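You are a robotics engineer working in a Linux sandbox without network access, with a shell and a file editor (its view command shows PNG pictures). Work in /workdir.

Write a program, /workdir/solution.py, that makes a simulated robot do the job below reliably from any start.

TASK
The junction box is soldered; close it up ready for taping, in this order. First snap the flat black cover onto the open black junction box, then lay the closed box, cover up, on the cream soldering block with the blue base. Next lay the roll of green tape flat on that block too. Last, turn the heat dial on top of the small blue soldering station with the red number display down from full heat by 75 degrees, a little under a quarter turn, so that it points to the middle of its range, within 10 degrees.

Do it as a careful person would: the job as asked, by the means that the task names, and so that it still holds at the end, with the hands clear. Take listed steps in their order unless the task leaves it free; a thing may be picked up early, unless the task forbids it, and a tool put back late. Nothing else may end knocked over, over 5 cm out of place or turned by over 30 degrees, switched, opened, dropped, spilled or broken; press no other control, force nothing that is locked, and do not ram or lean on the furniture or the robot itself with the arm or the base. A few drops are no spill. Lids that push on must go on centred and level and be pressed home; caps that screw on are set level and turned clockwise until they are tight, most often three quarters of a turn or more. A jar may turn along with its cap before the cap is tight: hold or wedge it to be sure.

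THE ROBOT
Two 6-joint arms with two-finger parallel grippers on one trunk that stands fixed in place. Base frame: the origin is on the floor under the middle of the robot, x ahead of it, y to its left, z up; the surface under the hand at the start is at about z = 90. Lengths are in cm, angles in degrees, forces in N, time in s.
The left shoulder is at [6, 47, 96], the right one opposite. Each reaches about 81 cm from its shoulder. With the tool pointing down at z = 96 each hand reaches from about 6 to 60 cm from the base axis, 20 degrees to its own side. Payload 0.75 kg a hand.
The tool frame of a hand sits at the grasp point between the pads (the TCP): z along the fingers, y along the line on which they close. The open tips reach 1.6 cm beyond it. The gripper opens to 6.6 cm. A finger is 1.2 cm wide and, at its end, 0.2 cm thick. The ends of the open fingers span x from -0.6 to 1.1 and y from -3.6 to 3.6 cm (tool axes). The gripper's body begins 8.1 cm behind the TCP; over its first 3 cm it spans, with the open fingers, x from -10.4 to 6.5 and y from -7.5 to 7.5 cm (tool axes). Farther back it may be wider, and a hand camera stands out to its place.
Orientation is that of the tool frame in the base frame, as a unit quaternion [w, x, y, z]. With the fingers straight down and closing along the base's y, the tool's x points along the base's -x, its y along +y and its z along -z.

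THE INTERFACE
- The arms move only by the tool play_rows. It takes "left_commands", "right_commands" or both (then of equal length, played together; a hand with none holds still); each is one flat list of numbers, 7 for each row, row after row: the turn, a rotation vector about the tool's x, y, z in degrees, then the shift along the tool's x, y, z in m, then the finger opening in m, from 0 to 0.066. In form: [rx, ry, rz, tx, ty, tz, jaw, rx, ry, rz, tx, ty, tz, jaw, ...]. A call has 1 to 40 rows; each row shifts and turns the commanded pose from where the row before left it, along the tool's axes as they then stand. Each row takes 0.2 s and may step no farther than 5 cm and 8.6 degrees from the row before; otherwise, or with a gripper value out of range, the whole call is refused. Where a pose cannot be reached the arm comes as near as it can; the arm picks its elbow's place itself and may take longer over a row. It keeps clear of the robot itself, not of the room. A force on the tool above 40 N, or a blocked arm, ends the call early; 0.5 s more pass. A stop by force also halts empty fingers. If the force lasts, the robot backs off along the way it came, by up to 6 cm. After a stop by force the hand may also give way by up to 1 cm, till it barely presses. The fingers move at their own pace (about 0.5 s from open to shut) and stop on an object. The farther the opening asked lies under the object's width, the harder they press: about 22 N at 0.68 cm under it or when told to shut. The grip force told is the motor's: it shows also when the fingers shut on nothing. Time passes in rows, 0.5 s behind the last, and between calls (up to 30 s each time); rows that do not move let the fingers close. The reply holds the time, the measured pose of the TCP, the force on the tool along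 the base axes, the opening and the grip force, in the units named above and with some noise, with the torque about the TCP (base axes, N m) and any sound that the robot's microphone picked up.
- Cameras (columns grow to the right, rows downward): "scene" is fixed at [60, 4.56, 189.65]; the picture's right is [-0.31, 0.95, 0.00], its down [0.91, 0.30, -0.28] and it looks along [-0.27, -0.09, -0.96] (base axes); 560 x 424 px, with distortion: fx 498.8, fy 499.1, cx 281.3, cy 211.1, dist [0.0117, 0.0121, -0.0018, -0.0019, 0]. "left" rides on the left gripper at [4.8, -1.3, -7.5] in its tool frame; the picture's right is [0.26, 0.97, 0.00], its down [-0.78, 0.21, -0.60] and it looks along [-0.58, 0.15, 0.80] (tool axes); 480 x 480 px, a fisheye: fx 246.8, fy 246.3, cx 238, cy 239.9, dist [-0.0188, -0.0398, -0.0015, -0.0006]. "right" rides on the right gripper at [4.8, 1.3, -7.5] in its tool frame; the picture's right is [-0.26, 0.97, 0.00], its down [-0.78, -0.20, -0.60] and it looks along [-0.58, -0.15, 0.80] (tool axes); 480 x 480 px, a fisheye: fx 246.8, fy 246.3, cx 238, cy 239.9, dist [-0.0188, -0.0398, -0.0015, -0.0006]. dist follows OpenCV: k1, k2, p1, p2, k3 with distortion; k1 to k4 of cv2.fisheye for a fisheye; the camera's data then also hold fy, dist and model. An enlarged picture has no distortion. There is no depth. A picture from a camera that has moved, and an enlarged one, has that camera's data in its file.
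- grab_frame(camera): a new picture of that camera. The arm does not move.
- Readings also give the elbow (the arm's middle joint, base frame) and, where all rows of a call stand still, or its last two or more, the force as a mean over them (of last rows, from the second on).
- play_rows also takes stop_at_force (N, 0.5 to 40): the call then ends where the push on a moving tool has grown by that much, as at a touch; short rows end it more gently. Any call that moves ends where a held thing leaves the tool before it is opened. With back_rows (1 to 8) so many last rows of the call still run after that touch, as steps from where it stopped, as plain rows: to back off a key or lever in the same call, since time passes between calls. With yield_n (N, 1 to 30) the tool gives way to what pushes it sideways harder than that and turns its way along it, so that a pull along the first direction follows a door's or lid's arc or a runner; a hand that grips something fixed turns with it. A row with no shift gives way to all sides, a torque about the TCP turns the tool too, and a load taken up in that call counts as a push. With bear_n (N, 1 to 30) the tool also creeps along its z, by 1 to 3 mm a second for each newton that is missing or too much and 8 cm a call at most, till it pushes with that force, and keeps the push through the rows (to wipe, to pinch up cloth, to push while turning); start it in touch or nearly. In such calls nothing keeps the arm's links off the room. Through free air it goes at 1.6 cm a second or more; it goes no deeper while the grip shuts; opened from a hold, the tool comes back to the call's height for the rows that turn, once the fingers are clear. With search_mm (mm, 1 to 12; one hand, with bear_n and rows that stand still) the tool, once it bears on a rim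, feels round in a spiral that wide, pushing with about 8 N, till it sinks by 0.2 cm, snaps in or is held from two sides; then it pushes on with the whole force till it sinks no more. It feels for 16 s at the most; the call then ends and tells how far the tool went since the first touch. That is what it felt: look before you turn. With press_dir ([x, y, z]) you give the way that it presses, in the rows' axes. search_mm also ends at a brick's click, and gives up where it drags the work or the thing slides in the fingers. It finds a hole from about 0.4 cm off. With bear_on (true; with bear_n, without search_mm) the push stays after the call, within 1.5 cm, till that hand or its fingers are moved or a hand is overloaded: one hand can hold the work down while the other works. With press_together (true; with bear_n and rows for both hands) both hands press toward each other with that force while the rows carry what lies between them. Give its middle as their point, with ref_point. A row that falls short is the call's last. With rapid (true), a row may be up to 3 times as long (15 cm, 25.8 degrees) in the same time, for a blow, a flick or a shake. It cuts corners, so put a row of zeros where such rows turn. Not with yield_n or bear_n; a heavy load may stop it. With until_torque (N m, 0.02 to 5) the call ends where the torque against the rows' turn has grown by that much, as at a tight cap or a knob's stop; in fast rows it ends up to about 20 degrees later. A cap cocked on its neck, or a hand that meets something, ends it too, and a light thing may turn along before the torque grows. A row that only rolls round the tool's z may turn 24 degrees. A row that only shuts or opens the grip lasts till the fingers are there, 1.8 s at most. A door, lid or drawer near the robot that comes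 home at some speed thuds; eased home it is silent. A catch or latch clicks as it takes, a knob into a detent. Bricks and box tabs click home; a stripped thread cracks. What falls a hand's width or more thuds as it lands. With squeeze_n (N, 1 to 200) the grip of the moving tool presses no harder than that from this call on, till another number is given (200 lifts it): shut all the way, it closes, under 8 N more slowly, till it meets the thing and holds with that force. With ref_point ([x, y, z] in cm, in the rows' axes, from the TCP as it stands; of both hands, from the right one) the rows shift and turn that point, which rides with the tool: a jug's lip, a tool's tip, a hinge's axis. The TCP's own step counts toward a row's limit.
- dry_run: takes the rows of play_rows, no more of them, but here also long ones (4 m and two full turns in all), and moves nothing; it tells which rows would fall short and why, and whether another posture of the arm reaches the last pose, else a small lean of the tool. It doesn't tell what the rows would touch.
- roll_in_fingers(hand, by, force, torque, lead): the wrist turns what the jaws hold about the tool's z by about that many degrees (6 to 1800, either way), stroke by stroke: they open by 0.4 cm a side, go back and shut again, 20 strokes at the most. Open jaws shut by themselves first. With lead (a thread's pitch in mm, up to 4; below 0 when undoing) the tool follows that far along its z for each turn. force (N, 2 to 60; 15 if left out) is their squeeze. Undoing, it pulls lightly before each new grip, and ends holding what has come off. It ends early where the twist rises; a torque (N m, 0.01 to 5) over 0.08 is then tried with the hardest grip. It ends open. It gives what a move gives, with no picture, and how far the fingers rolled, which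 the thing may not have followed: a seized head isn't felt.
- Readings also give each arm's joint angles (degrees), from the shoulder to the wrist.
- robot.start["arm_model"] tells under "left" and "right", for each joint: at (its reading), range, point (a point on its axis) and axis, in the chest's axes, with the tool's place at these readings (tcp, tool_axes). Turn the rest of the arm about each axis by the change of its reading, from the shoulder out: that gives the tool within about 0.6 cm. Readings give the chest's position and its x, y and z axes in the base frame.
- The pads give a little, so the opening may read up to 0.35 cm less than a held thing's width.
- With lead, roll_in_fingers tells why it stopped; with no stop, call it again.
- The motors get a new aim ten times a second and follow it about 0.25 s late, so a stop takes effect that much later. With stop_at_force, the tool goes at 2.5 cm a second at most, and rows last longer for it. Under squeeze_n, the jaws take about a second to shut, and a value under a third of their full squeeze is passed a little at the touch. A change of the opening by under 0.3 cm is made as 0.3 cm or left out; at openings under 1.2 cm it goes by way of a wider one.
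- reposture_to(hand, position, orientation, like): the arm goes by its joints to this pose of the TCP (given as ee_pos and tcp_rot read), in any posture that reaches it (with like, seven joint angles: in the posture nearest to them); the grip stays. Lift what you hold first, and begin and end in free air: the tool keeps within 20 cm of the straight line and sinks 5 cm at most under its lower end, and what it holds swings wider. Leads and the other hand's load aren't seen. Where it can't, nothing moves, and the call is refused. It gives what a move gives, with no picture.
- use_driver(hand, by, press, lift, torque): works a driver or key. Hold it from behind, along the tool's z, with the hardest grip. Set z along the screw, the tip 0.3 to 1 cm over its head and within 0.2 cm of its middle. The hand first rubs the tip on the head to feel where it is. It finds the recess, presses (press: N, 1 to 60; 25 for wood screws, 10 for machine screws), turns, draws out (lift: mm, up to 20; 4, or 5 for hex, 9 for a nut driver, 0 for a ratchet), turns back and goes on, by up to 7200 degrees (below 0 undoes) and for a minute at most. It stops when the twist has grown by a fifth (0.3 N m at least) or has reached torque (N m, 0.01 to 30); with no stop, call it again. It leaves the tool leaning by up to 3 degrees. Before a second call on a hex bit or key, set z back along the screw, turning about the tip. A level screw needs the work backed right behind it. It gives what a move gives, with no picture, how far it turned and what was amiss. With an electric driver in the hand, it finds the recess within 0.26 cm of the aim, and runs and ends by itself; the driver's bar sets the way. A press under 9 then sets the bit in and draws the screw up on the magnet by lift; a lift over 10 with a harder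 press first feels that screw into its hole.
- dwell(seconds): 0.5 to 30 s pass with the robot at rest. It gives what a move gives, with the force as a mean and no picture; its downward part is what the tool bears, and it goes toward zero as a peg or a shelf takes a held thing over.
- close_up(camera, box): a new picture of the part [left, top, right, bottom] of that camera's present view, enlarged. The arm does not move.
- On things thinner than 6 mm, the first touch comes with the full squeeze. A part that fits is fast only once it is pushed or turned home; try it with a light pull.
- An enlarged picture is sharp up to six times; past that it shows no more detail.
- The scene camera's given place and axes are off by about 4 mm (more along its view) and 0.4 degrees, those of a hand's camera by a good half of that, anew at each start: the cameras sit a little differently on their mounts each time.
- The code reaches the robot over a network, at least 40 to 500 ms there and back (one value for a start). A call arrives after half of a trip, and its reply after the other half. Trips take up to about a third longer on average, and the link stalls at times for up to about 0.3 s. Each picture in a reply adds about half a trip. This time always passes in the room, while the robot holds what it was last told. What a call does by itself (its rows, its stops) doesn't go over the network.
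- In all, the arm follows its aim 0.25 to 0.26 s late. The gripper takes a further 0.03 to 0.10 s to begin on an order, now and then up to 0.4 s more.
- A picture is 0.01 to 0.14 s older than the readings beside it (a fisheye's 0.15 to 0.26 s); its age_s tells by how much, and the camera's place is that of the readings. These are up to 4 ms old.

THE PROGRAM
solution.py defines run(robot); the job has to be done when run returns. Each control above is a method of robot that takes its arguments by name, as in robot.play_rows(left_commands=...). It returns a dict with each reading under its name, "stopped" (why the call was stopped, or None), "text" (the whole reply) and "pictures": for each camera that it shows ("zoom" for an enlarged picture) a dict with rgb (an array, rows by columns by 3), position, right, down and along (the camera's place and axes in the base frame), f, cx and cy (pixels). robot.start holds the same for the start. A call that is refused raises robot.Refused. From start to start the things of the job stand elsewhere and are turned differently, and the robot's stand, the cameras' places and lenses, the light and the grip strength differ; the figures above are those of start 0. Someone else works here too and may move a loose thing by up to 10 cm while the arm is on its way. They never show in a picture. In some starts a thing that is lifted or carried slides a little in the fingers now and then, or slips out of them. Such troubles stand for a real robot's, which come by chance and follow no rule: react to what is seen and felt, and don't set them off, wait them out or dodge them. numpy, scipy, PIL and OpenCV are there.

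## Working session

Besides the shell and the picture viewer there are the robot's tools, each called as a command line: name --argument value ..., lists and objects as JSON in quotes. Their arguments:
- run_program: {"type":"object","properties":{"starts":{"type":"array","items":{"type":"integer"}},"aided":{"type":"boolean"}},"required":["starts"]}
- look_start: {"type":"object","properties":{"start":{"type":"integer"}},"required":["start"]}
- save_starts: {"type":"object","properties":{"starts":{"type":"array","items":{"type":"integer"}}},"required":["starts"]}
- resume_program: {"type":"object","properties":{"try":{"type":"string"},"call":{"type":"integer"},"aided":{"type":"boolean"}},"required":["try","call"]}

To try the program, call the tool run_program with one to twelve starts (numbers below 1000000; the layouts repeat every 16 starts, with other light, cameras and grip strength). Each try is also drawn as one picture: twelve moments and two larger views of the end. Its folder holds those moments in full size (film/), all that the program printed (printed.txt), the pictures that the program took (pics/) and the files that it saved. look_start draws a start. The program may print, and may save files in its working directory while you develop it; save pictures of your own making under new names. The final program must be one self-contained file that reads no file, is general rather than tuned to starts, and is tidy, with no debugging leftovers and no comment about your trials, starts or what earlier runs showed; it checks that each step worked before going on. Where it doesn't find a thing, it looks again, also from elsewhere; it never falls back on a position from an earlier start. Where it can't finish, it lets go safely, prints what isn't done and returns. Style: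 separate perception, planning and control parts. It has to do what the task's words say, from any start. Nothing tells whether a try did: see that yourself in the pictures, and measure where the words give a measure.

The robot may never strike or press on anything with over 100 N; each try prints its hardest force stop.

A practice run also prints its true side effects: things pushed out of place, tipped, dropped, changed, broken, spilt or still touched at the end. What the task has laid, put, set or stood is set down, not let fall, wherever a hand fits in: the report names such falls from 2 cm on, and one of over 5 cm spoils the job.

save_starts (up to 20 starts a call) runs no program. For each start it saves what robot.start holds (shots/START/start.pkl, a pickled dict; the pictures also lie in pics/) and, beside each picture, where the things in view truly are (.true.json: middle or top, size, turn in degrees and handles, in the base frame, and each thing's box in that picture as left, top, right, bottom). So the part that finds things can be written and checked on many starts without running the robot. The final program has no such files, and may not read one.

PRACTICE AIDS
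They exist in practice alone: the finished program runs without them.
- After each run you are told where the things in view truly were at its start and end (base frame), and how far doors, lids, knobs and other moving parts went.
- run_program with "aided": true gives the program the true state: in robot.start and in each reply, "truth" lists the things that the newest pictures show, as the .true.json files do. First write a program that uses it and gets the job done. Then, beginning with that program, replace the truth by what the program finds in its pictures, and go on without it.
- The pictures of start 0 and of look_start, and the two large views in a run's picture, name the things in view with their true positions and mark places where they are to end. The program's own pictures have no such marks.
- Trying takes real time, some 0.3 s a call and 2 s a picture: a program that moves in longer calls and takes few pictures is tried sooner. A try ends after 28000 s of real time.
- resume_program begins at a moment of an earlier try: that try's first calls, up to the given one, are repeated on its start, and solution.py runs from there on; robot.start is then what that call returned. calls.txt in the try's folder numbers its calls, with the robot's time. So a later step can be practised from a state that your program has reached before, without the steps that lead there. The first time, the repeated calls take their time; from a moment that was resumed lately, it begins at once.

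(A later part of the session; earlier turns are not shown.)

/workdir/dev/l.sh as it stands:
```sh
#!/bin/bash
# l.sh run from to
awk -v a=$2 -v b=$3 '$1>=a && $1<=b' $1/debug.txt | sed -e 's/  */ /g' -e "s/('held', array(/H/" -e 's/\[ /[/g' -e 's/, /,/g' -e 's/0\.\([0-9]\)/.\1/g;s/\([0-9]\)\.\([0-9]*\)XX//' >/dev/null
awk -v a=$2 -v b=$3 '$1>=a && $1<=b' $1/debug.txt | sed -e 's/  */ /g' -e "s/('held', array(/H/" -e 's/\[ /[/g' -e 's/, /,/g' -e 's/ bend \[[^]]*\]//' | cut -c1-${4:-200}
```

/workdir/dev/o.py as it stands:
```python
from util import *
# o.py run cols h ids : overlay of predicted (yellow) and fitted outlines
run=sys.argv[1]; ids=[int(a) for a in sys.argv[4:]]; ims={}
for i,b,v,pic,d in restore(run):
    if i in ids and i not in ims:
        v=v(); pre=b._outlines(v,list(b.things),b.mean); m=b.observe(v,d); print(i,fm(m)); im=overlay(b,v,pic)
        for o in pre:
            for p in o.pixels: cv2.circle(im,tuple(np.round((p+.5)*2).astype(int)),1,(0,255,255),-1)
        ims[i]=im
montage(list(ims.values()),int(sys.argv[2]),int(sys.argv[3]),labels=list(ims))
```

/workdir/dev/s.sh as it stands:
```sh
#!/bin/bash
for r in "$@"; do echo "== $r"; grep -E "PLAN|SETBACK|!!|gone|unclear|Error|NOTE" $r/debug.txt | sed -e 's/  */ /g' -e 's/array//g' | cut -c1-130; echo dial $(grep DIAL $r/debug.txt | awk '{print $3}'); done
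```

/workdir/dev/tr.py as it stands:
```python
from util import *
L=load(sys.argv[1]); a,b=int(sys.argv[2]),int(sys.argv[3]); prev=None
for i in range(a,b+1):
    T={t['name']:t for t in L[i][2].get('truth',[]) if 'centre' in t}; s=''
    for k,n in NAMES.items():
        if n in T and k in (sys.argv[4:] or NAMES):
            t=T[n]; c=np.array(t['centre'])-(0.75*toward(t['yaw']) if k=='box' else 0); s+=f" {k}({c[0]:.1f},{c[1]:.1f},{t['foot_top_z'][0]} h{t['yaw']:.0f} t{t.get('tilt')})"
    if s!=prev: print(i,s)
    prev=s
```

run_program --starts '[16,17,18,19,20,21,22,23,24,25,26,27]' --aided true

```text
start 16: the program ran to its end; ended at 226 s after 125 calls; force stops 0; side effects: none; picture: runs/022_start16/film.png
truly, at the start (base frame, cm): middle junction box middle [39.9, 0.6, 90.8], turned -167.0 degrees; soldering block top [57.5, 14.7, 92.0], turned -91.0 degrees; insulating tape middle [43.8, 25.3, 90.9], turned 168.0 degrees; soldering heat dial middle [68.0, -15.0, 98.5], turned to 75.0 degrees (shut -75.0, open 75.0); flux dish middle [32.0, 20.0, 91.4], turned -90.0 degrees; middle junction box lid middle [32.0, 4.0, 90.3], turned -90.0 degrees; soldering iron cord middle [40.1, -17.2, 90.8]; soldering iron middle [48.7, -8.3, 95.0], turned -90.0 degrees; soldering iron stand middle [50.7, -8.5, 93.6], turned -90.0 degrees; soldering block middle [57.5, 14.7, 91.0], turned -91.0 degrees; soldering tip cleaner middle [54.5, -1.5, 92.1], turned -90.0 degrees; test button middle [60.5, 37.5, 105.6], slid to -0.0 (shut 0.0, open 0.5); grey bench drawer middle [40.2, 15.0, 73.9], slid to 0.0 (shut 0.0, open 36.0)
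truly, at the end (base frame, cm): middle junction box middle [56.6, 12.6, 92.8], turned 150.0 degrees; soldering block top [57.5, 14.7, 92.0], turned -91.0 degrees; insulating tape middle [57.4, 19.8, 92.9], turned -176.0 degrees; soldering heat dial middle [68.0, -15.0, 98.5], turned to 0.7 degrees (shut -75.0, open 75.0); flux dish middle [32.0, 20.0, 91.4], turned -90.0 degrees; soldering iron cord middle [40.1, -17.2, 90.8]
truly, parts that move: soldering heat dial turns from -75 (shut) to 75 (open) degrees: 75 at the start, 0.7 to 75 on the way, 0.7 at the end; test button slides from 0 (shut) to 5 (open) mm: -0 at the start, -0 to -0 on the way, -0 at the end; grey bench drawer slides from 0 (shut) to 360 (open) mm: 0 at the start, 0 to 0 on the way, 0 at the end; cell tester power switch turns from 8 (shut) to -8 (open) degrees: 8 at the start, 8 to 8 on the way, 8 at the end; cell tester drawer slides from 0 (shut) to 165 (open) mm: 0 at the start, 0 to 0 on the way, 0 at the end; stop button slides from 0 (shut) to 5 (open) mm: -0 at the start, -0 to -0 on the way, -0 at the end; start button slides from 0 (shut) to 5 (open) mm: -0 at the start, -0 to -0 on the way, -0 at the end; belt dial turns from -40 (shut) to 40 (open) degrees: 40 at the start, 40 to 40 on the way, 40 at the end

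start 17: the program ran to its end; ended at 181 s after 120 calls; force stops 0; side effects: none; picture: runs/022_start17/film.png
truly, at the start (base frame, cm): middle junction box middle [40.3, 1.4, 90.8], turned -131.0 degrees; soldering block top [54.0, 14.0, 92.0], turned -92.0 degrees; insulating tape middle [39.9, 18.7, 90.9], turned -178.0 degrees; soldering heat dial middle [68.0, -15.0, 98.5], turned to 75.0 degrees (shut -75.0, open 75.0); flux dish middle [32.0, 20.0, 91.4], turned -90.0 degrees; middle junction box lid middle [32.0, 4.0, 90.3], turned -90.0 degrees; soldering iron cord middle [40.1, -17.2, 90.8]; soldering iron middle [48.7, -8.3, 95.0], turned -90.0 degrees; soldering iron stand middle [50.7, -8.5, 93.6], turned -90.0 degrees; soldering block middle [54.0, 14.0, 91.0], turned -92.0 degrees; soldering tip cleaner middle [54.5, -1.5, 92.1], turned -90.0 degrees; test button middle [60.5, 37.5, 105.6], slid to -0.0 (shut 0.0, open 0.5); grey bench drawer middle [40.2, 15.0, 73.9], slid to 0.0 (shut 0.0, open 36.0); cell tester power switch middle [60.5, 43.5, 105.7], turned to 8.0 degrees (shut 8.0, open -8.0)
truly, at the end (base frame, cm): middle junction box middle [54.0, 9.7, 92.8], turned -46.0 degrees; soldering block top [54.0, 14.0, 92.0], turned -92.0 degrees; insulating tape middle [53.1, 19.0, 92.9], turned -164.0 degrees; soldering heat dial middle [68.0, -15.0, 98.5], turned to 0.2 degrees (shut -75.0, open 75.0); flux dish middle [32.0, 20.0, 91.4], turned -90.0 degrees; soldering iron cord middle [40.1, -17.2, 90.8]; cell tester power switch middle [60.5, 43.5, 105.7], turned to 8.0 degrees (shut 8.0, open -8.0); test button middle [60.5, 37.5, 105.6], slid to -0.0 (shut 0.0, open 0.5)
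truly, parts that move: soldering heat dial turns from -75 (shut) to 75 (open) degrees: 75 at the start, 0.2 to 75 on the way, 0.2 at the end; test button slides from 0 (shut) to 5 (open) mm: -0 at the start, -0 to -0 on the way, -0 at the end; grey bench drawer slides from 0 (shut) to 360 (open) mm: 0 at the start, 0 to 0 on the way, 0 at the end; cell tester power switch turns from 8 (shut) to -8 (open) degrees: 8 at the start, 8 to 8 on the way, 8 at the end; cell tester drawer slides from 0 (shut) to 165 (open) mm: 0 at the start, 0 to 0 on the way, 0 at the end; cell tester probe bars slides from 0 (shut) to 16 (open) mm: -0 at the start, -0 to -0 on the way, -0 at the end; stop button slides from 0 (shut) to 5 (open) mm: -0 at the start, -0 to -0 on the way, -0 at the end; air valve lever turns from 0 (shut) to 90 (open) degrees: 90 at the start, 90 to 90 on the way, 90 at the end

start 18: the program ran to its end; ended at 208 s after 136 calls; force stops 1, the hardest at 40 N; side effects: none; picture: runs/022_start18/film.png
truly, at the start (base frame, cm): middle junction box middle [39.6, -1.2, 90.8], turned 13.0 degrees; soldering block top [57.3, 11.4, 92.0], turned 79.0 degrees; insulating tape middle [41.0, 11.8, 90.9], turned -81.0 degrees; soldering heat dial middle [68.0, -20.0, 98.5], turned to 75.0 degrees (shut -75.0, open 75.0); flux dish middle [32.0, 15.0, 91.4], turned -90.0 degrees; middle junction box lid middle [32.0, -1.0, 90.3], turned -90.0 degrees; soldering iron middle [48.7, -13.3, 95.0], turned -90.0 degrees; soldering iron cord middle [40.1, -22.2, 90.8]; soldering iron stand middle [50.7, -13.5, 93.6], turned -90.0 degrees; soldering tip cleaner middle [54.5, -6.5, 92.1], turned -90.0 degrees; soldering block middle [57.3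, 11.4, 91.0], turned 79.0 degrees; grey bench drawer middle [40.2, 10.0, 73.9], slid to 0.0 (shut 0.0, open 36.0); test button middle [60.5, 32.5, 105.6], slid to -0.0 (shut 0.0, open 0.5); cell tester power switch middle [60.5, 38.5, 105.7], turned to 8.0 degrees (shut 8.0, open -8.0)
truly, at the end (base frame, cm): middle junction box middle [56.5, 6.9, 92.8], turned -56.0 degrees; soldering block top [57.3, 11.4, 92.0], turned 79.0 degrees; insulating tape middle [58.1, 16.5, 92.9], turned -67.0 degrees; soldering heat dial middle [68.0, -20.0, 98.5], turned to -0.0 degrees (shut -75.0, open 75.0); soldering iron cord middle [40.1, -22.2, 90.8]; flux dish middle [32.0, 15.0, 91.4], turned -90.0 degrees; cell tester power switch middle [60.5, 38.5, 105.7], turned to 8.0 degrees (shut 8.0, open -8.0); test button middle [60.5, 32.5, 105.6], slid to -0.0 (shut 0.0, open 0.5); soldering iron middle [48.7, -13.3, 95.0], turned -90.0 degrees
truly, parts that move: soldering heat dial turns from -75 (shut) to 75 (open) degrees: 75 at the start, -0 to 75 on the way, -0 at the end; grey bench drawer slides from 0 (shut) to 360 (open) mm: 0 at the start, 0 to 0 on the way, 0 at the end; test button slides from 0 (shut) to 5 (open) mm: -0 at the start, -0 to -0 on the way, -0 at the end; cell tester power switch turns from 8 (shut) to -8 (open) degrees: 8 at the start, 8 to 8 on the way, 8 at the end; cell tester drawer slides from 0 (shut) to 165 (open) mm: 0 at the start, 0 to 0 on the way, 0 at the end; cell tester probe bars slides from 0 (shut) to 16 (open) mm: -0 at the start, -0 to -0 on the way, -0 at the end; air valve lever turns from 0 (shut) to 90 (open) degrees: 90 at the start, 90 to 90 on the way, 90 at the end
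Setback: the left arm stopped: stopped in row 1 (left hand): the force on the tool passed its limit at 40 N (the readings are from after the stop); the commanded pose is now the measured one

start 19: the program ran to its end; ended at 172 s after 124 calls; force stops 0; side effects: none; picture: runs/022_start19/film.png
truly, at the start (base frame, cm): middle junction box middle [41.3, 18.4, 90.8], turned 165.0 degrees; soldering block top [59.3, 20.7, 92.0], turned 82.0 degrees; insulating tape middle [41.1, 34.1, 90.9], turned -26.0 degrees; soldering heat dial middle [68.0, -10.0, 98.5], turned to 75.0 degrees (shut -75.0, open 75.0); middle junction box lid middle [32.0, 9.0, 90.3], turned -90.0 degrees; soldering iron middle [48.8, -3.3, 95.0], turned -90.0 degrees; soldering iron cord middle [40.1, -12.2, 90.8]; flux dish middle [32.0, 25.0, 91.4], turned -90.0 degrees; soldering iron stand middle [50.8, -3.5, 93.6], turned -90.0 degrees; soldering tip cleaner middle [54.5, 3.5, 92.1], turned -90.0 degrees; soldering block middle [59.3, 20.7, 91.0], turned 82.0 degrees; test button middle [60.5, 42.5, 105.6], slid to -0.0 (shut 0.0, open 0.5); grey bench drawer middle [40.2, 20.0, 73.9], slid to 0.0 (shut 0.0, open 36.0); cell tester power switch middle [60.5, 48.5, 105.7], turned to 8.0 degrees (shut 8.0, open -8.0)
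truly, at the end (base frame, cm): middle junction box middle [57.8, 17.4, 92.8], turned 128.0 degrees; soldering block top [59.3, 20.7, 92.0], turned 82.0 degrees; insulating tape middle [59.7, 24.4, 92.9], turned -8.0 degrees; soldering heat dial middle [68.0, -10.0, 98.5], turned to 0.2 degrees (shut -75.0, open 75.0); flux dish middle [32.0, 25.0, 91.4], turned -90.0 degrees; test button middle [60.5, 42.5, 105.6], slid to -0.0 (shut 0.0, open 0.5); cell tester power switch middle [60.5, 48.5, 105.7], turned to 8.0 degrees (shut 8.0, open -8.0); soldering iron cord middle [40.1, -12.2, 90.8]
truly, parts that move: soldering heat dial turns from -75 (shut) to 75 (open) degrees: 75 at the start, 0.2 to 75 on the way, 0.2 at the end; test button slides from 0 (shut) to 5 (open) mm: -0 at the start, -0 to -0 on the way, -0 at the end; grey bench drawer slides from 0 (shut) to 360 (open) mm: 0 at the start, 0 to 0 on the way, 0 at the end; cell tester power switch turns from 8 (shut) to -8 (open) degrees: 8 at the start, 8 to 8 on the way, 8 at the end; cell tester drawer slides from 0 (shut) to 165 (open) mm: 0 at the start, 0 to 0 on the way, 0 at the end; cell tester probe bars slides from 0 (shut) to 16 (open) mm: -0 at the start, -0 to -0 on the way, -0 at the end; air valve lever turns from 0 (shut) to 90 (open) degrees: 90 at the start, 90 to 90 on the way, 90 at the end

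start 20: the program ran to its end; ended at 195 s after 135 calls; force stops 0; side effects: none; picture: runs/022_start20/film.png
truly, at the start (base frame, cm): middle junction box middle [38.4, -2.8, 90.8], turned -59.0 degrees; soldering block top [57.6, 8.3, 92.0], turned -171.0 degrees; insulating tape middle [39.8, 8.6, 90.9], turned 88.0 degrees; soldering heat dial middle [68.0, -25.0, 98.5], turned to 75.0 degrees (shut -75.0, open 75.0); flux dish middle [32.0, 10.0, 91.4], turned -90.0 degrees; middle junction box lid middle [32.0, -6.0, 90.3], turned -90.0 degrees; soldering iron middle [48.7, -18.3, 95.0], turned -90.0 degrees; soldering iron cord middle [40.1, -27.2, 90.8]; soldering iron stand middle [50.7, -18.5, 93.6], turned -90.0 degrees; soldering tip cleaner middle [54.5, -11.5, 92.1], turned -90.0 degrees; soldering block middle [57.6, 8.3, 91.0], turned -171.0 degrees; test button middle [60.5, 27.5, 105.6], slid to -0.0 (shut 0.0, open 0.5); grey bench drawer middle [40.2, 5.0, 73.9], slid to 0.0 (shut 0.0, open 36.0); cell tester power switch middle [60.5, 33.5, 105.7], turned to 8.0 degrees (shut 8.0, open -8.0)
truly, at the end (base frame, cm): middle junction box middle [62.0, 9.0, 92.8], turned -21.0 degrees; soldering block top [57.6, 8.3, 92.0], turned -171.0 degrees; insulating tape middle [52.5, 8.5, 92.9], turned 131.0 degrees; soldering heat dial middle [68.0, -25.0, 98.5], turned to -0.5 degrees (shut -75.0, open 75.0); soldering iron cord middle [40.1, -27.2, 90.8]; soldering iron middle [48.7, -18.3, 95.0], turned -90.0 degrees; cell tester power switch middle [60.5, 33.5, 105.7], turned to 8.0 degrees (shut 8.0, open -8.0); flux dish middle [32.0, 10.0, 91.4], turned -90.0 degrees; test button middle [60.5, 27.5, 105.6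], slid to -0.0 (shut 0.0, open 0.5)
truly, parts that move: soldering heat dial turns from -75 (shut) to 75 (open) degrees: 75 at the start, -0.7 to 75 on the way, -0.5 at the end; test button slides from 0 (shut) to 5 (open) mm: -0 at the start, -0 to -0 on the way, -0 at the end; grey bench drawer slides from 0 (shut) to 360 (open) mm: 0 at the start, 0 to 0 on the way, 0 at the end; cell tester power switch turns from 8 (shut) to -8 (open) degrees: 8 at the start, 8 to 8 on the way, 8 at the end; stop button slides from 0 (shut) to 5 (open) mm: -0 at the start, -0 to -0 on the way, -0 at the end; cell tester drawer slides from 0 (shut) to 165 (open) mm: 0 at the start, 0 to 0 on the way, 0 at the end; start button slides from 0 (shut) to 5 (open) mm: -0 at the start, -0 to -0 on the way, -0 at the end; air valve lever turns from 0 (shut) to 90 (open) degrees: 90 at the start, 90 to 90 on the way, 90 at the end
Setback: the box is not where it was

start 21: the program ran to its end; ended at 183 s after 120 calls; force stops 0; side effects: none; picture: runs/022_start21/film.png
truly, at the start (base frame, cm): middle junction box middle [43.6, 2.9, 90.8], turned -67.0 degrees; soldering block top [59.0, 14.0, 92.0], turned -92.0 degrees; insulating tape middle [45.5, 12.8, 90.9], turned 97.0 degrees; soldering heat dial middle [73.0, -15.0, 98.5], turned to 75.0 degrees (shut -75.0, open 75.0); flux dish middle [37.0, 20.0, 91.4], turned -90.0 degrees; middle junction box lid middle [37.0, 4.0, 90.3], turned -90.0 degrees; soldering iron cord middle [45.1, -17.2, 90.8]; soldering iron middle [53.8, -8.3, 95.0], turned -90.0 degrees; soldering block middle [59.0, 14.0, 91.0], turned -92.0 degrees; soldering iron stand middle [55.8, -8.5, 93.6], turned -90.0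 degrees; soldering tip cleaner middle [59.5, -1.5, 92.1], turned -90.0 degrees; grey bench drawer middle [45.2, 15.0, 73.9], slid to 0.0 (shut 0.0, open 36.0); test button middle [65.5, 37.5, 105.6], slid to -0.0 (shut 0.0, open 0.5); cell tester power switch middle [65.5, 43.5, 105.7], turned to 8.0 degrees (shut 8.0, open -8.0)
truly, at the end (base frame, cm): middle junction box middle [59.4, 10.6, 92.8], turned -32.0 degrees; soldering block top [59.0, 14.0, 92.0], turned -92.0 degrees; insulating tape middle [59.1, 19.0, 92.9], turned 118.0 degrees; soldering heat dial middle [73.0, -15.0, 98.5], turned to 1.2 degrees (shut -75.0, open 75.0); flux dish middle [37.0, 20.0, 91.4], turned -90.0 degrees; soldering iron cord middle [45.1, -17.2, 90.8]
truly, parts that move: soldering heat dial turns from -75 (shut) to 75 (open) degrees: 75 at the start, 0.3 to 75 on the way, 1.2 at the end; grey bench drawer slides from 0 (shut) to 360 (open) mm: 0 at the start, 0 to 0 on the way, 0 at the end; test button slides from 0 (shut) to 5 (open) mm: -0 at the start, -0 to -0 on the way, -0 at the end; cell tester power switch turns from 8 (shut) to -8 (open) degrees: 8 at the start, 8 to 8 on the way, 8 at the end; cell tester drawer slides from 0 (shut) to 165 (open) mm: 0 at the start, 0 to 0 on the way, 0 at the end; air valve lever turns from 0 (shut) to 90 (open) degrees: 90 at the start, 90 to 90 on the way, 90 at the end

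start 22: the program ran to its end; ended at 665 s after 407 calls; force stops 0; side effects: none; picture: runs/022_start22/film.png
truly, at the start (base frame, cm): middle junction box middle [36.1, 0.8, 90.8], turned 93.0 degrees; soldering block top [54.0, 14.0, 92.0], turned -92.0 degrees; insulating tape middle [41.0, 18.8, 90.9], turned 106.0 degrees; soldering heat dial middle [68.0, -15.0, 98.5], turned to 75.0 degrees (shut -75.0, open 75.0); flux dish middle [32.0, 20.0, 91.4], turned -90.0 degrees; middle junction box lid middle [32.0, 4.0, 90.3], turned -90.0 degrees; soldering iron middle [48.8, -8.3, 95.0], turned -90.0 degrees; soldering iron cord middle [40.1, -17.2, 90.8]; soldering iron stand middle [50.8, -8.5, 93.6], turned -90.0 degrees; soldering block middle [54.0, 14.0, 91.0], turned -92.0 degrees; soldering tip cleaner middle [54.5, -1.5, 92.1], turned -90.0 degrees; test button middle [60.5, 37.5, 105.6], slid to -0.0 (shut 0.0, open 0.5); grey bench drawer middle [40.2, 15.0, 73.9], slid to 0.0 (shut 0.0, open 36.0)
truly, at the end (base frame, cm): middle junction box middle [36.4, -0.2, 90.8], turned 95.0 degrees; soldering block top [54.0, 14.0, 92.0], turned -92.0 degrees; insulating tape middle [41.0, 18.8, 90.9], turned 106.0 degrees; soldering heat dial middle [68.0, -15.0, 98.5], turned to 75.0 degrees (shut -75.0, open 75.0); flux dish middle [32.0, 20.0, 91.4], turned -90.0 degrees; soldering iron cord middle [40.1, -17.2, 90.8]; cell tester power switch middle [60.5, 43.5, 105.7], turned to 8.0 degrees (shut 8.0, open -8.0); test button middle [60.5, 37.5, 105.6], slid to -0.0 (shut 0.0, open 0.5)
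truly, parts that move: soldering heat dial turns from -75 (shut) to 75 (open) degrees: 75 at the start, 75 to 75 on the way, 75 at the end; test button slides from 0 (shut) to 5 (open) mm: -0 at the start, -0 to -0 on the way, -0 at the end; grey bench drawer slides from 0 (shut) to 360 (open) mm: 0 at the start, 0 to 0 on the way, 0 at the end; cell tester power switch turns from 8 (shut) to -8 (open) degrees: 8 at the start, 8 to 8 on the way, 8 at the end; cell tester drawer slides from 0 (shut) to 165 (open) mm: 0 at the start, 0 to 0 on the way, 0 at the end; roller dial turns from -60 (shut) to 60 (open) degrees: 0 at the start, 0 to 0 on the way, 0 at the end; start button slides from 0 (shut) to 5 (open) mm: -0 at the start, -0 to -0 on the way, -0 at the end; belt dial turns from -40 (shut) to 40 (open) degrees: 40 at the start, 40 to 40 on the way, 40 at the end
Setback: the left arm stopped: stopped in row 5 (left hand): the held thing left the tool; the commanded pose is now the measured one
Setback: the closed box is not to be seen
Setback: the closed box is not to be seen
Setback: the closed box is not to be seen
Setback: the closed box is not to be seen
Setback: the fingers shut to 0.0 cm, which does not fit the closed box
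Setback: the fingers shut to 0.0 cm, which does not fit the closed box
Setback: the fingers shut to 0.0 cm, which does not fit the closed box
Setback: the fingers shut to 0.0 cm, which does not fit the closed box
Setback: the fingers shut to 0.0 cm, which does not fit the closed box
Setback: the fingers shut to 0.0 cm, which does not fit the closed box
Setback: the fingers shut to 0.0 cm, which does not fit the closed box
Setback: the fingers shut to 0.0 cm, which does not fit the closed box
Setback: the fingers shut to 0.0 cm, which does not fit the closed box
Setback: the fingers shut to 0.0 cm, which does not fit the closed box
Not done: lay the closed box on the block.
Not done: lay the tape on the block.
Not done: turn the dial to the middle.

start 23: the program ran to its end; ended at 189 s after 121 calls; force stops 0; side effects: none; picture: runs/022_start23/film.png
truly, at the start (base frame, cm): middle junction box middle [38.7, 7.5, 90.8], turned 75.0 degrees; soldering block top [61.0, 24.1, 92.0], turned -99.0 degrees; insulating tape middle [45.5, 25.3, 90.9], turned -143.0 degrees; soldering heat dial middle [68.0, -10.0, 98.5], turned to 75.0 degrees (shut -75.0, open 75.0); flux dish middle [32.0, 25.0, 91.4], turned -90.0 degrees; soldering iron middle [48.7, -3.3, 95.0], turned -90.0 degrees; soldering iron cord middle [40.1, -12.2, 90.8]; middle junction box lid middle [32.0, 9.0, 90.3], turned -90.0 degrees; soldering iron stand middle [50.7, -3.5, 93.6], turned -90.0 degrees; soldering tip cleaner middle [54.5, 3.5, 92.1], turned -90.0 degrees; test button middle [60.5, 42.5, 105.6], slid to -0.0 (shut 0.0, open 0.5); soldering block middle [61.0, 24.1, 91.0], turned -99.0 degrees; grey bench drawer middle [40.2, 20.0, 73.9], slid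 to 0.0 (shut 0.0, open 36.0); cell tester drawer middle [60.2, 52.5, 93.1], slid to 0.0 (shut 0.0, open 16.5); cell tester middle [63.5, 52.5, 97.5], turned -90.0 degrees
truly, at the end (base frame, cm): middle junction box middle [59.1, 20.8, 92.8], turned 126.0 degrees; soldering block top [61.0, 24.1, 92.0], turned -99.0 degrees; insulating tape middle [60.6, 28.2, 92.9], turned -137.0 degrees; soldering heat dial middle [68.0, -10.0, 98.5], turned to 0.6 degrees (shut -75.0, open 75.0); flux dish middle [32.0, 25.0, 91.4], turned -90.0 degrees; soldering iron cord middle [40.1, -12.2, 90.8]
truly, parts that move: soldering heat dial turns from -75 (shut) to 75 (open) degrees: 75 at the start, 0.6 to 75 on the way, 0.6 at the end; test button slides from 0 (shut) to 5 (open) mm: -0 at the start, -0 to -0 on the way, -0 at the end; grey bench drawer slides from 0 (shut) to 360 (open) mm: 0 at the start, 0 to 0 on the way, 0 at the end; cell tester drawer slides from 0 (shut) to 165 (open) mm: 0 at the start, 0 to 0 on the way, 0 at the end; cell tester power switch turns from 8 (shut) to -8 (open) degrees: 8 at the start, 8 to 8 on the way, 8 at the end; stop button slides from 0 (shut) to 5 (open) mm: -0 at the start, -0 to -0 on the way, -0 at the end; air valve lever turns from 0 (shut) to 90 (open) degrees: 90 at the start, 90 to 90 on the way, 90 at the end

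start 24: the program ran to its end; ended at 226 s after 123 calls; force stops 0; side effects: none; picture: runs/022_start24/film.png
truly, at the start (base frame, cm): middle junction box middle [42.5, 5.4, 90.8], turned 142.0 degrees; soldering block top [57.9, 16.7, 92.0], turned 86.0 degrees; insulating tape middle [31.7, 11.7, 90.9], turned 95.0 degrees; soldering heat dial middle [68.0, -15.0, 98.5], turned to 75.0 degrees (shut -75.0, open 75.0); flux dish middle [32.0, 20.0, 91.4], turned -90.0 degrees; middle junction box lid middle [32.0, 4.0, 90.3], turned -90.0 degrees; soldering iron middle [48.8, -8.3, 95.0], turned -90.0 degrees; soldering iron cord middle [40.1, -17.2, 90.8]; soldering iron stand middle [50.8, -8.5, 93.6], turned -90.0 degrees; soldering tip cleaner middle [54.5, -1.5, 92.1], turned -90.0 degrees; soldering block middle [57.9, 16.7, 91.0], turned 86.0 degrees; test button middle [60.5, 37.5, 105.6], slid to -0.0 (shut 0.0, open 0.5); grey bench drawer middle [40.2, 15.0, 73.9], slid to 0.0 (shut 0.0, open 36.0); cell tester power switch middle [60.5, 43.5, 105.7], turned to 8.0 degrees (shut 8.0, open -8.0)
truly, at the end (base frame, cm): middle junction box middle [57.1, 13.4, 92.8], turned 131.0 degrees; soldering block top [57.9, 16.7, 92.0], turned 86.0 degrees; insulating tape middle [57.2, 21.7, 92.9], turned 121.0 degrees; soldering heat dial middle [68.0, -15.0, 98.5], turned to 0.4 degrees (shut -75.0, open 75.0); flux dish middle [32.0, 20.0, 91.4], turned -90.0 degrees; soldering iron cord middle [40.1, -17.2, 90.8]
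truly, parts that move: soldering heat dial turns from -75 (shut) to 75 (open) degrees: 75 at the start, 0.4 to 75 on the way, 0.4 at the end; test button slides from 0 (shut) to 5 (open) mm: -0 at the start, -0 to -0 on the way, -0 at the end; grey bench drawer slides from 0 (shut) to 360 (open) mm: 0 at the start, 0 to 0 on the way, 0 at the end; cell tester power switch turns from 8 (shut) to -8 (open) degrees: 8 at the start, 8 to 8 on the way, 8 at the end; cell tester drawer slides from 0 (shut) to 165 (open) mm: 0 at the start, 0 to 0 on the way, 0 at the end; air valve lever turns from 0 (shut) to 90 (open) degrees: 90 at the start, 90 to 90 on the way, 90 at the end

start 25: the program ran to its end; ended at 193 s after 131 calls; force stops 0; side effects: none; picture: runs/022_start25/film.png
truly, at the start (base frame, cm): middle junction box middle [38.8, 2.9, 90.8], turned -92.0 degrees; soldering block top [54.0, 14.0, 92.0], turned -92.0 degrees; insulating tape middle [41.4, 12.8, 90.9], turned -95.0 degrees; soldering heat dial middle [68.0, -15.0, 98.5], turned to 75.0 degrees (shut -75.0, open 75.0); flux dish middle [32.0, 20.0, 91.4], turned -90.0 degrees; middle junction box lid middle [32.0, 4.0, 90.3], turned -90.0 degrees; soldering iron cord middle [40.1, -17.2, 90.8]; soldering iron middle [48.7, -8.3, 95.0], turned -90.0 degrees; soldering block middle [54.0, 14.0, 91.0], turned -92.0 degrees; soldering iron stand middle [50.7, -8.5, 93.6], turned -90.0 degrees; soldering tip cleaner middle [54.5, -1.5, 92.1], turned -90.0 degrees; test button middle [60.5, 37.5, 105.6], slid to -0.0 (shut 0.0, open 0.5); grey bench drawer middle [40.2, 15.0, 73.9], slid to 0.0 (shut 0.0, open 36.0); cell tester power switch middle [60.5, 43.5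, 105.7], turned to 8.0 degrees (shut 8.0, open -8.0)
truly, at the end (base frame, cm): middle junction box middle [54.3, 9.4, 92.8], turned -47.0 degrees; soldering block top [54.0, 14.0, 92.0], turned -92.0 degrees; insulating tape middle [53.1, 18.0, 92.9], turned -50.0 degrees; soldering heat dial middle [68.0, -15.0, 98.5], turned to 0.5 degrees (shut -75.0, open 75.0); flux dish middle [32.0, 20.0, 91.4], turned -90.0 degrees; soldering iron cord middle [40.1, -17.2, 90.8]; cell tester power switch middle [60.5, 43.5, 105.7], turned to 8.0 degrees (shut 8.0, open -8.0); test button middle [60.5, 37.5, 105.6], slid to -0.0 (shut 0.0, open 0.5)
truly, parts that move: soldering heat dial turns from -75 (shut) to 75 (open) degrees: 75 at the start, 0.5 to 75 on the way, 0.5 at the end; test button slides from 0 (shut) to 5 (open) mm: -0 at the start, -0 to -0 on the way, -0 at the end; grey bench drawer slides from 0 (shut) to 360 (open) mm: 0 at the start, 0 to 0 on the way, 0 at the end; cell tester power switch turns from 8 (shut) to -8 (open) degrees: 8 at the start, 8 to 8 on the way, 8 at the end; cell tester drawer slides from 0 (shut) to 165 (open) mm: 0 at the start, 0 to 0 on the way, 0 at the end; air valve lever turns from 0 (shut) to 90 (open) degrees: 90 at the start, 90 to 90 on the way, 90 at the end
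Setback: the tape is not where it was

start 26: the program ran to its end; ended at 227 s after 126 calls; force stops 0; side effects: none; picture: runs/022_start26/film.png
truly, at the start (base frame, cm): middle junction box middle [35.9, -7.9, 90.8], turned 20.0 degrees; soldering block top [59.0, 9.0, 92.0], turned -92.0 degrees; insulating tape middle [42.6, 24.4, 90.9], turned 81.0 degrees; soldering heat dial middle [73.0, -20.0, 98.5], turned to 75.0 degrees (shut -75.0, open 75.0); flux dish middle [37.0, 15.0, 91.4], turned -90.0 degrees; middle junction box lid middle [37.0, -1.0, 90.3], turned -90.0 degrees; soldering iron cord middle [45.1, -22.2, 90.8]; soldering iron middle [53.7, -13.3, 95.0], turned -90.0 degrees; soldering iron stand middle [55.7, -13.5, 93.6], turned -90.0 degrees; soldering tip cleaner middle [59.5, -6.5, 92.1], turned -90.0 degrees; soldering block middle [59.0, 9.0, 91.0], turned -92.0 degrees; grey bench drawer middle [45.2, 10.0, 73.9], slid to 0.0 (shut 0.0, open 36.0); test button middle [65.5, 32.5, 105.6], slid to -0.0 (shut 0.0, open 0.5)
truly, at the end (base frame, cm): middle junction box middle [58.2, 3.5, 92.8], turned 28.0 degrees; soldering block top [59.0, 9.0, 92.0], turned -92.0 degrees; insulating tape middle [57.8, 13.8, 92.9], turned 57.0 degrees; soldering heat dial middle [73.0, -20.0, 98.5], turned to 0.0 degrees (shut -75.0, open 75.0); flux dish middle [37.0, 15.0, 91.4], turned -90.0 degrees; soldering iron cord middle [45.1, -22.2, 90.8]
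truly, parts that move: soldering heat dial turns from -75 (shut) to 75 (open) degrees: 75 at the start, 0 to 75 on the way, 0 at the end; grey bench drawer slides from 0 (shut) to 360 (open) mm: 0 at the start, 0 to 0 on the way, 0 at the end; test button slides from 0 (shut) to 5 (open) mm: -0 at the start, -0 to -0 on the way, -0 at the end; cell tester power switch turns from 8 (shut) to -8 (open) degrees: 8 at the start, 8 to 8 on the way, 8 at the end; cell tester drawer slides from 0 (shut) to 165 (open) mm: 0 at the start, 0 to 0 on the way, 0 at the end; cell tester probe bars slides from 0 (shut) to 16 (open) mm: -0 at the start, -0 to -0 on the way, -0 at the end; stop button slides from 0 (shut) to 5 (open) mm: -0 at the start, -0 to -0 on the way, -0 at the end; air valve lever turns from 0 (shut) to 90 (open) degrees: 90 at the start, 90 to 90 on the way, 90 at the end

start 27: the program ran to its end; ended at 185 s after 124 calls; force stops 0; side effects: none; picture: runs/022_start27/film.png
truly, at the start (base frame, cm): middle junction box middle [44.2, 1.5, 90.8], turned 71.0 degrees; soldering block top [59.0, 9.0, 92.0], turned -92.0 degrees; insulating tape middle [46.0, 11.0, 90.9], turned -90.0 degrees; soldering heat dial middle [73.0, -20.0, 98.5], turned to 75.0 degrees (shut -75.0, open 75.0); flux dish middle [37.0, 15.0, 91.4], turned -90.0 degrees; middle junction box lid middle [37.0, -1.0, 90.3], turned -90.0 degrees; soldering iron middle [53.7, -13.3, 95.0], turned -90.0 degrees; soldering iron cord middle [45.1, -22.2, 90.8]; soldering iron stand middle [55.7, -13.5, 93.6], turned -90.0 degrees; soldering tip cleaner middle [59.5, -6.5, 92.1], turned -90.0 degrees; soldering block middle [59.0, 9.0, 91.0], turned -92.0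 degrees; grey bench drawer middle [45.2, 10.0, 73.9], slid to 0.0 (shut 0.0, open 36.0); test button middle [65.5, 32.5, 105.6], slid to -0.0 (shut 0.0, open 0.5)
truly, at the end (base frame, cm): middle junction box middle [58.2, 5.5, 92.8], turned 133.0 degrees; soldering block top [59.0, 9.0, 92.0], turned -92.0 degrees; insulating tape middle [58.2, 14.0, 92.9], turned -71.0 degrees; soldering heat dial middle [73.0, -20.0, 98.5], turned to 1.2 degrees (shut -75.0, open 75.0); flux dish middle [37.0, 15.0, 91.4], turned -90.0 degrees; soldering iron cord middle [45.1, -22.2, 90.8]
truly, parts that move: soldering heat dial turns from -75 (shut) to 75 (open) degrees: 75 at the start, 0.1 to 75 on the way, 1.2 at the end; grey bench drawer slides from 0 (shut) to 360 (open) mm: 0 at the start, 0 to 0 on the way, 0 at the end; test button slides from 0 (shut) to 5 (open) mm: -0 at the start, -0 to -0 on the way, -0 at the end; cell tester power switch turns from 8 (shut) to -8 (open) degrees: 8 at the start, 8 to 8 on the way, 8 at the end; cell tester drawer slides from 0 (shut) to 165 (open) mm: 0 at the start, 0 to 0 on the way, 0 at the end; cell tester probe bars slides from 0 (shut) to 16 (open) mm: -0 at the start, -0 to -0 on the way, -0 at the end; stop button slides from 0 (shut) to 5 (open) mm: -0 at the start, -0 to -0 on the way, -0 at the end; air valve lever turns from 0 (shut) to 90 (open) degrees: 90 at the start, 90 to 90 on the way, 90 at the end
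```

```bash
cd /workdir && dev/s.sh runs/022_start22 | head -40; python3 dev/tr.py runs/022_start22 13 80 box cover | head -40
```

```text
== runs/022_start22
13 PLAN cover cost 2.9 left lean 26 x 1 open 5.2 to (36.16,0.83,91.37 h93 t0)
33 !! snap None
43 PLAN closed box cost 0.8 left lean 26 x 0 open 5.2 to (54.03,10.64,92.00 h133 t0)
56 !! None stopped in row 5 (left hand): the held thing left the tool; the commanded pose is now the measured one
56 SETBACK the left arm stopped: stopped in row 5 (left hand): the held thing left the tool; the commanded pose is now the measure
65 verify box unclear 0.87 (44.50,-8.75,90.00 h0 t0)
66 verify box gone 0.29 (61.25,-36.75,90.00 h-108 t0)
67 verify box unclear 0.35 (37.00,-0.50,90.00 h96 t0)
70 verify closed box unclear 0.96 (44.50,-6.00,90.00 h0 t0)
71 verify closed box gone 0.94 (38.50,0.00,90.00 h114 t0)
72 verify closed box gone 0.74 (56.41,2.31,91.30 h-90 t16)
73 verify closed box unclear 0.28 (61.10,8.96,91.33 h90 t42)
75 verify closed box unclear 0.99 (36.75,-0.75,90.00 h90 t0)
75 verify closed box unclear 0.74 (36.75,1.75,90.00 h84 t0)
75 verify closed box unclear 0.96 (21.50,-12.00,90.00 h78 t0)
77 verify closed box unclear 0.92 (55.07,2.06,91.20 h-52 t20)
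79 verify closed box unclear 0.47 (58.71,26.47,91.00 h-174 t34)
83 verify closed box unclear 1.00 (37.00,-0.75,90.00 h96 t0)
83 verify closed box unclear 0.96 (22.00,15.50,90.00 h-78 t0)
89 SETBACK the closed box is not to be seen
94 verify box unclear 0.85 (44.50,-9.25,90.00 h0 t0)
95 verify box unclear 0.34 (37.00,-0.75,90.00 h96 t0)
96 verify box gone 0.30 (61.00,-37.25,90.00 h-108 t0)
99 verify closed box unclear 0.96 (44.25,-6.50,90.00 h0 t0)
100 verify closed box gone 0.94 (38.50,-0.50,90.00 h114 t0)
101 verify closed box unclear 0.31 (61.10,7.97,91.33 h90 t42)
102 verify closed box unclear 0.90 (67.79,-19.09,98.50 h0 t34)
104 verify closed box unclear 1.00 (36.75,-1.00,90.00 h90 t0)
104 verify closed box unclear 0.74 (36.75,1.50,90.00 h84 t0)
104 verify closed box unclear 0.96 (21.25,-13.00,90.00 h78 t0)
106 verify closed box unclear 0.64 (54.82,1.55,91.20 h-52 t20)
108 verify closed box unclear 0.51 (58.48,25.98,91.00 h-174 t34)
112 verify closed box unclear 1.00 (36.75,-1.00,90.00 h96 t0)
112 verify closed box unclear 0.96 (21.75,14.00,90.00 h-78 t0)
114 verify closed box unclear 0.99 (54.25,32.25,90.00 h96 t0)
114 verify closed box unclear 0.81 (69.00,1.75,90.00 h-138 t0)
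114 verify closed box unclear 0.24 (50.45,1.76,90.24 h18 t6)
118 SETBACK the closed box is not to be seen
123 verify box unclear 0.88 (44.50,-9.25,90.00 h0 t0)
13  box(36.1,0.1,90.0 h93 t0)
14  box(36.1,0.1,90.0 h93 t0) cover(32.0,4.0,90.0 h-90 t0)
23  box(36.1,0.1,90.0 h93 t0) cover(31.9,3.9,90.0 h-90 t0)
24  box(36.1,0.1,90.0 h93 t0) cover(31.9,3.9,91.9 h-91 t0)
26  box(36.1,0.1,90.0 h93 t0) cover(36.3,0.0,92.9 h-87 t1)
28  box(36.1,0.1,90.0 h93 t0) cover(36.2,0.2,92.1 h-87 t0)
30  box(36.1,0.1,90.0 h93 t0) cover(36.1,0.0,92.1 h-87 t0)
31  box(36.1,-0.0,90.0 h94 t0) cover(36.0,0.0,91.5 h-86 t0)
32  box(36.1,-0.0,90.0 h94 t0) cover(36.0,0.0,91.5 h-87 t0)
33  box(36.0,0.2,90.0 h94 t0) cover(36.0,0.1,91.4 h-87 t0)
34  box(36.1,0.1,90.0 h94 t0) cover(36.1,0.1,91.4 h-86 t0)
37  box(36.1,0.1,90.0 h94 t0)
44  box(36.1,0.1,90.0 h94 t0) cover(36.1,0.1,91.4 h-86 t0)
53  box(36.2,0.1,90.0 h94 t0) cover(36.1,0.1,91.4 h-86 t0)
54  box(36.2,0.1,91.6 h94 t0) cover(36.2,0.1,93.0 h-86 t0)
56  box(36.5,-0.9,90.0 h95 t0) cover(36.4,-1.0,91.4 h-85 t0)
60  box(36.5,-0.9,90.0 h95 t0)
74  box(36.5,-0.9,90.0 h95 t0) cover(36.4,-1.0,91.4 h-85 t0)
78  box(36.5,-0.9,90.0 h95 t0)
```

```bash
cd /workdir && dev/l.sh runs/022_start22 52 76 190; python3 dev/o.py runs/022_start22 2 600 67 71 75 83
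```

```text
52 see left [] leftF:38/0/5 closed box:100/0/0 chi 2 [-0.02 -0. 0.06 -0.04 0.15 0.05] 
53 grip 0.0 3.78
54 mv l [36.27 0.36 94.11] err [0.08 -0.01 -0.21] F [-1.2,-1.2,-9.5] 3.78
55 see left ['closed box'] leftF:20/0/2 station:2/0/0 closed box:80/0/7 chi 2 [0.01 0.01 0. -0.01 0.06 -0.19] H[0.02,-0.05,0.01,0.27,0.05,0.53]))
55 way [36.35 0.36 96.09] [41.68 3.41 96.09] [48.79 7.46 96.09] [54.12 10.5 96.09] [54.12 10.5 96.09]
56 !! None stopped in row 5 (left hand): the held thing left the tool; the commanded pose is now the measured one
56 SETBACK the left arm stopped: stopped in row 5 (left hand): the held thing left the tool; the commanded pose is now the measured one
57 grip 0.0 0.0
58 grip 5.15 5.1
59 mv l [38.86 1.83 98.98] err [-0.15 0.01 0.36] F [0.7,-0.9,-8.7] 5.1
60 mv l [21.85 39.94 117.57] err [-0.67 0.24 0.2 ] F [9.2,-5.4,7.9] 6.59
62 see scene ['block'] block:197/0/0 tape:55/0/0 chi 1 
62 verify block there 1.07 (54.15,14.61,90.00 h88 t0)
63 see scene ['station'] station:111/0/0 chi 0 
63 verify station there 0.96 (68.34,-14.31,90.00 h0 t0)
65 see scene ['box'] box:50/8/86 chi 0 
65 verify box unclear 0.87 (44.50,-8.75,90.00 h0 t0)
66 see scene ['box'] box:26/77/42 chi 0 
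66 verify box gone 0.29 (61.25,-36.75,90.00 h-108 t0)
67 see scene ['box'] box:100/14/68 chi 1 
67 verify box unclear 0.35 (37.00,-0.50,90.00 h96 t0)
69 see scene ['tape'] block:30/0/0 tape:147/0/4 chi 1 
69 verify tape there 1.00 (41.10,19.34,90.00 h0 t0)
70 see scene ['closed box'] block:8/0/0 closed box:55/23/29 chi 0 
70 verify closed box unclear 0.96 (44.50,-6.00,90.00 h0 t0)
71 see scene ['closed box'] closed box:19/67/80 chi 0 
71 verify closed box gone 0.94 (38.50,0.00,90.00 h114 t0)
72 see scene ['closed box'] block:48/0/0 closed box:5/74/51 chi 1 
72 verify closed box gone 0.74 (56.41,2.31,91.30 h-90 t16)
73 see scene ['closed box'] block:61/0/0 closed box:71/63/20 chi 75 
73 verify closed box unclear 0.28 (61.10,8.96,91.33 h90 t42)
74 mv l [37.04 2.68 110.78] err [-0.53 -0.16 0.32] F [-10.2,15.1,-8.5] 6.59
75 see left [] leftF:46/0/4 block:38/0/0 station:17/8/4 chi 1 [-0.01 0.03 0.06 0.42 -0.25 0.04] 
75 see left ['closed box'] leftF:46/0/4 block:37/1/0 station:18/8/3 closed box:9/0/0 chi 4 [0. 0. 0. 0. 0. 0.] 
75 verify closed box unclear 0.99 (36.75,-0.75,90.00 h90 t0)
75 see left ['closed box'] leftF:46/0/4 block:37/1/0 station:18/8/3 closed box:9/0/0 chi 14 [0. 0. 0. 0. 0. 0.] 
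75 verify closed box unclear 0.74 (36.75,1.75,90.00 h84 t0)
75 see left ['closed box'] leftF:46/0/4 block:37/0/0 station:18/8/3 closed box:2/1/2 chi 2 [0. 0. 0. 0. 0. 0.] 
75 verify closed box unclear 0.96 (21.50,-12.00,90.00 h78 t0)
76 mv l [52.86 19.94 110.78] err [0.19 0.24 0.09] F [-20.4,10.5,-13.1] 6.59
67 box:101/14
71 closed box:19/68
75 leftF:46/0 block:38/0 station:19/8
83 rightF:35/0 block:41/0 station:44/8 tape:15/1
```

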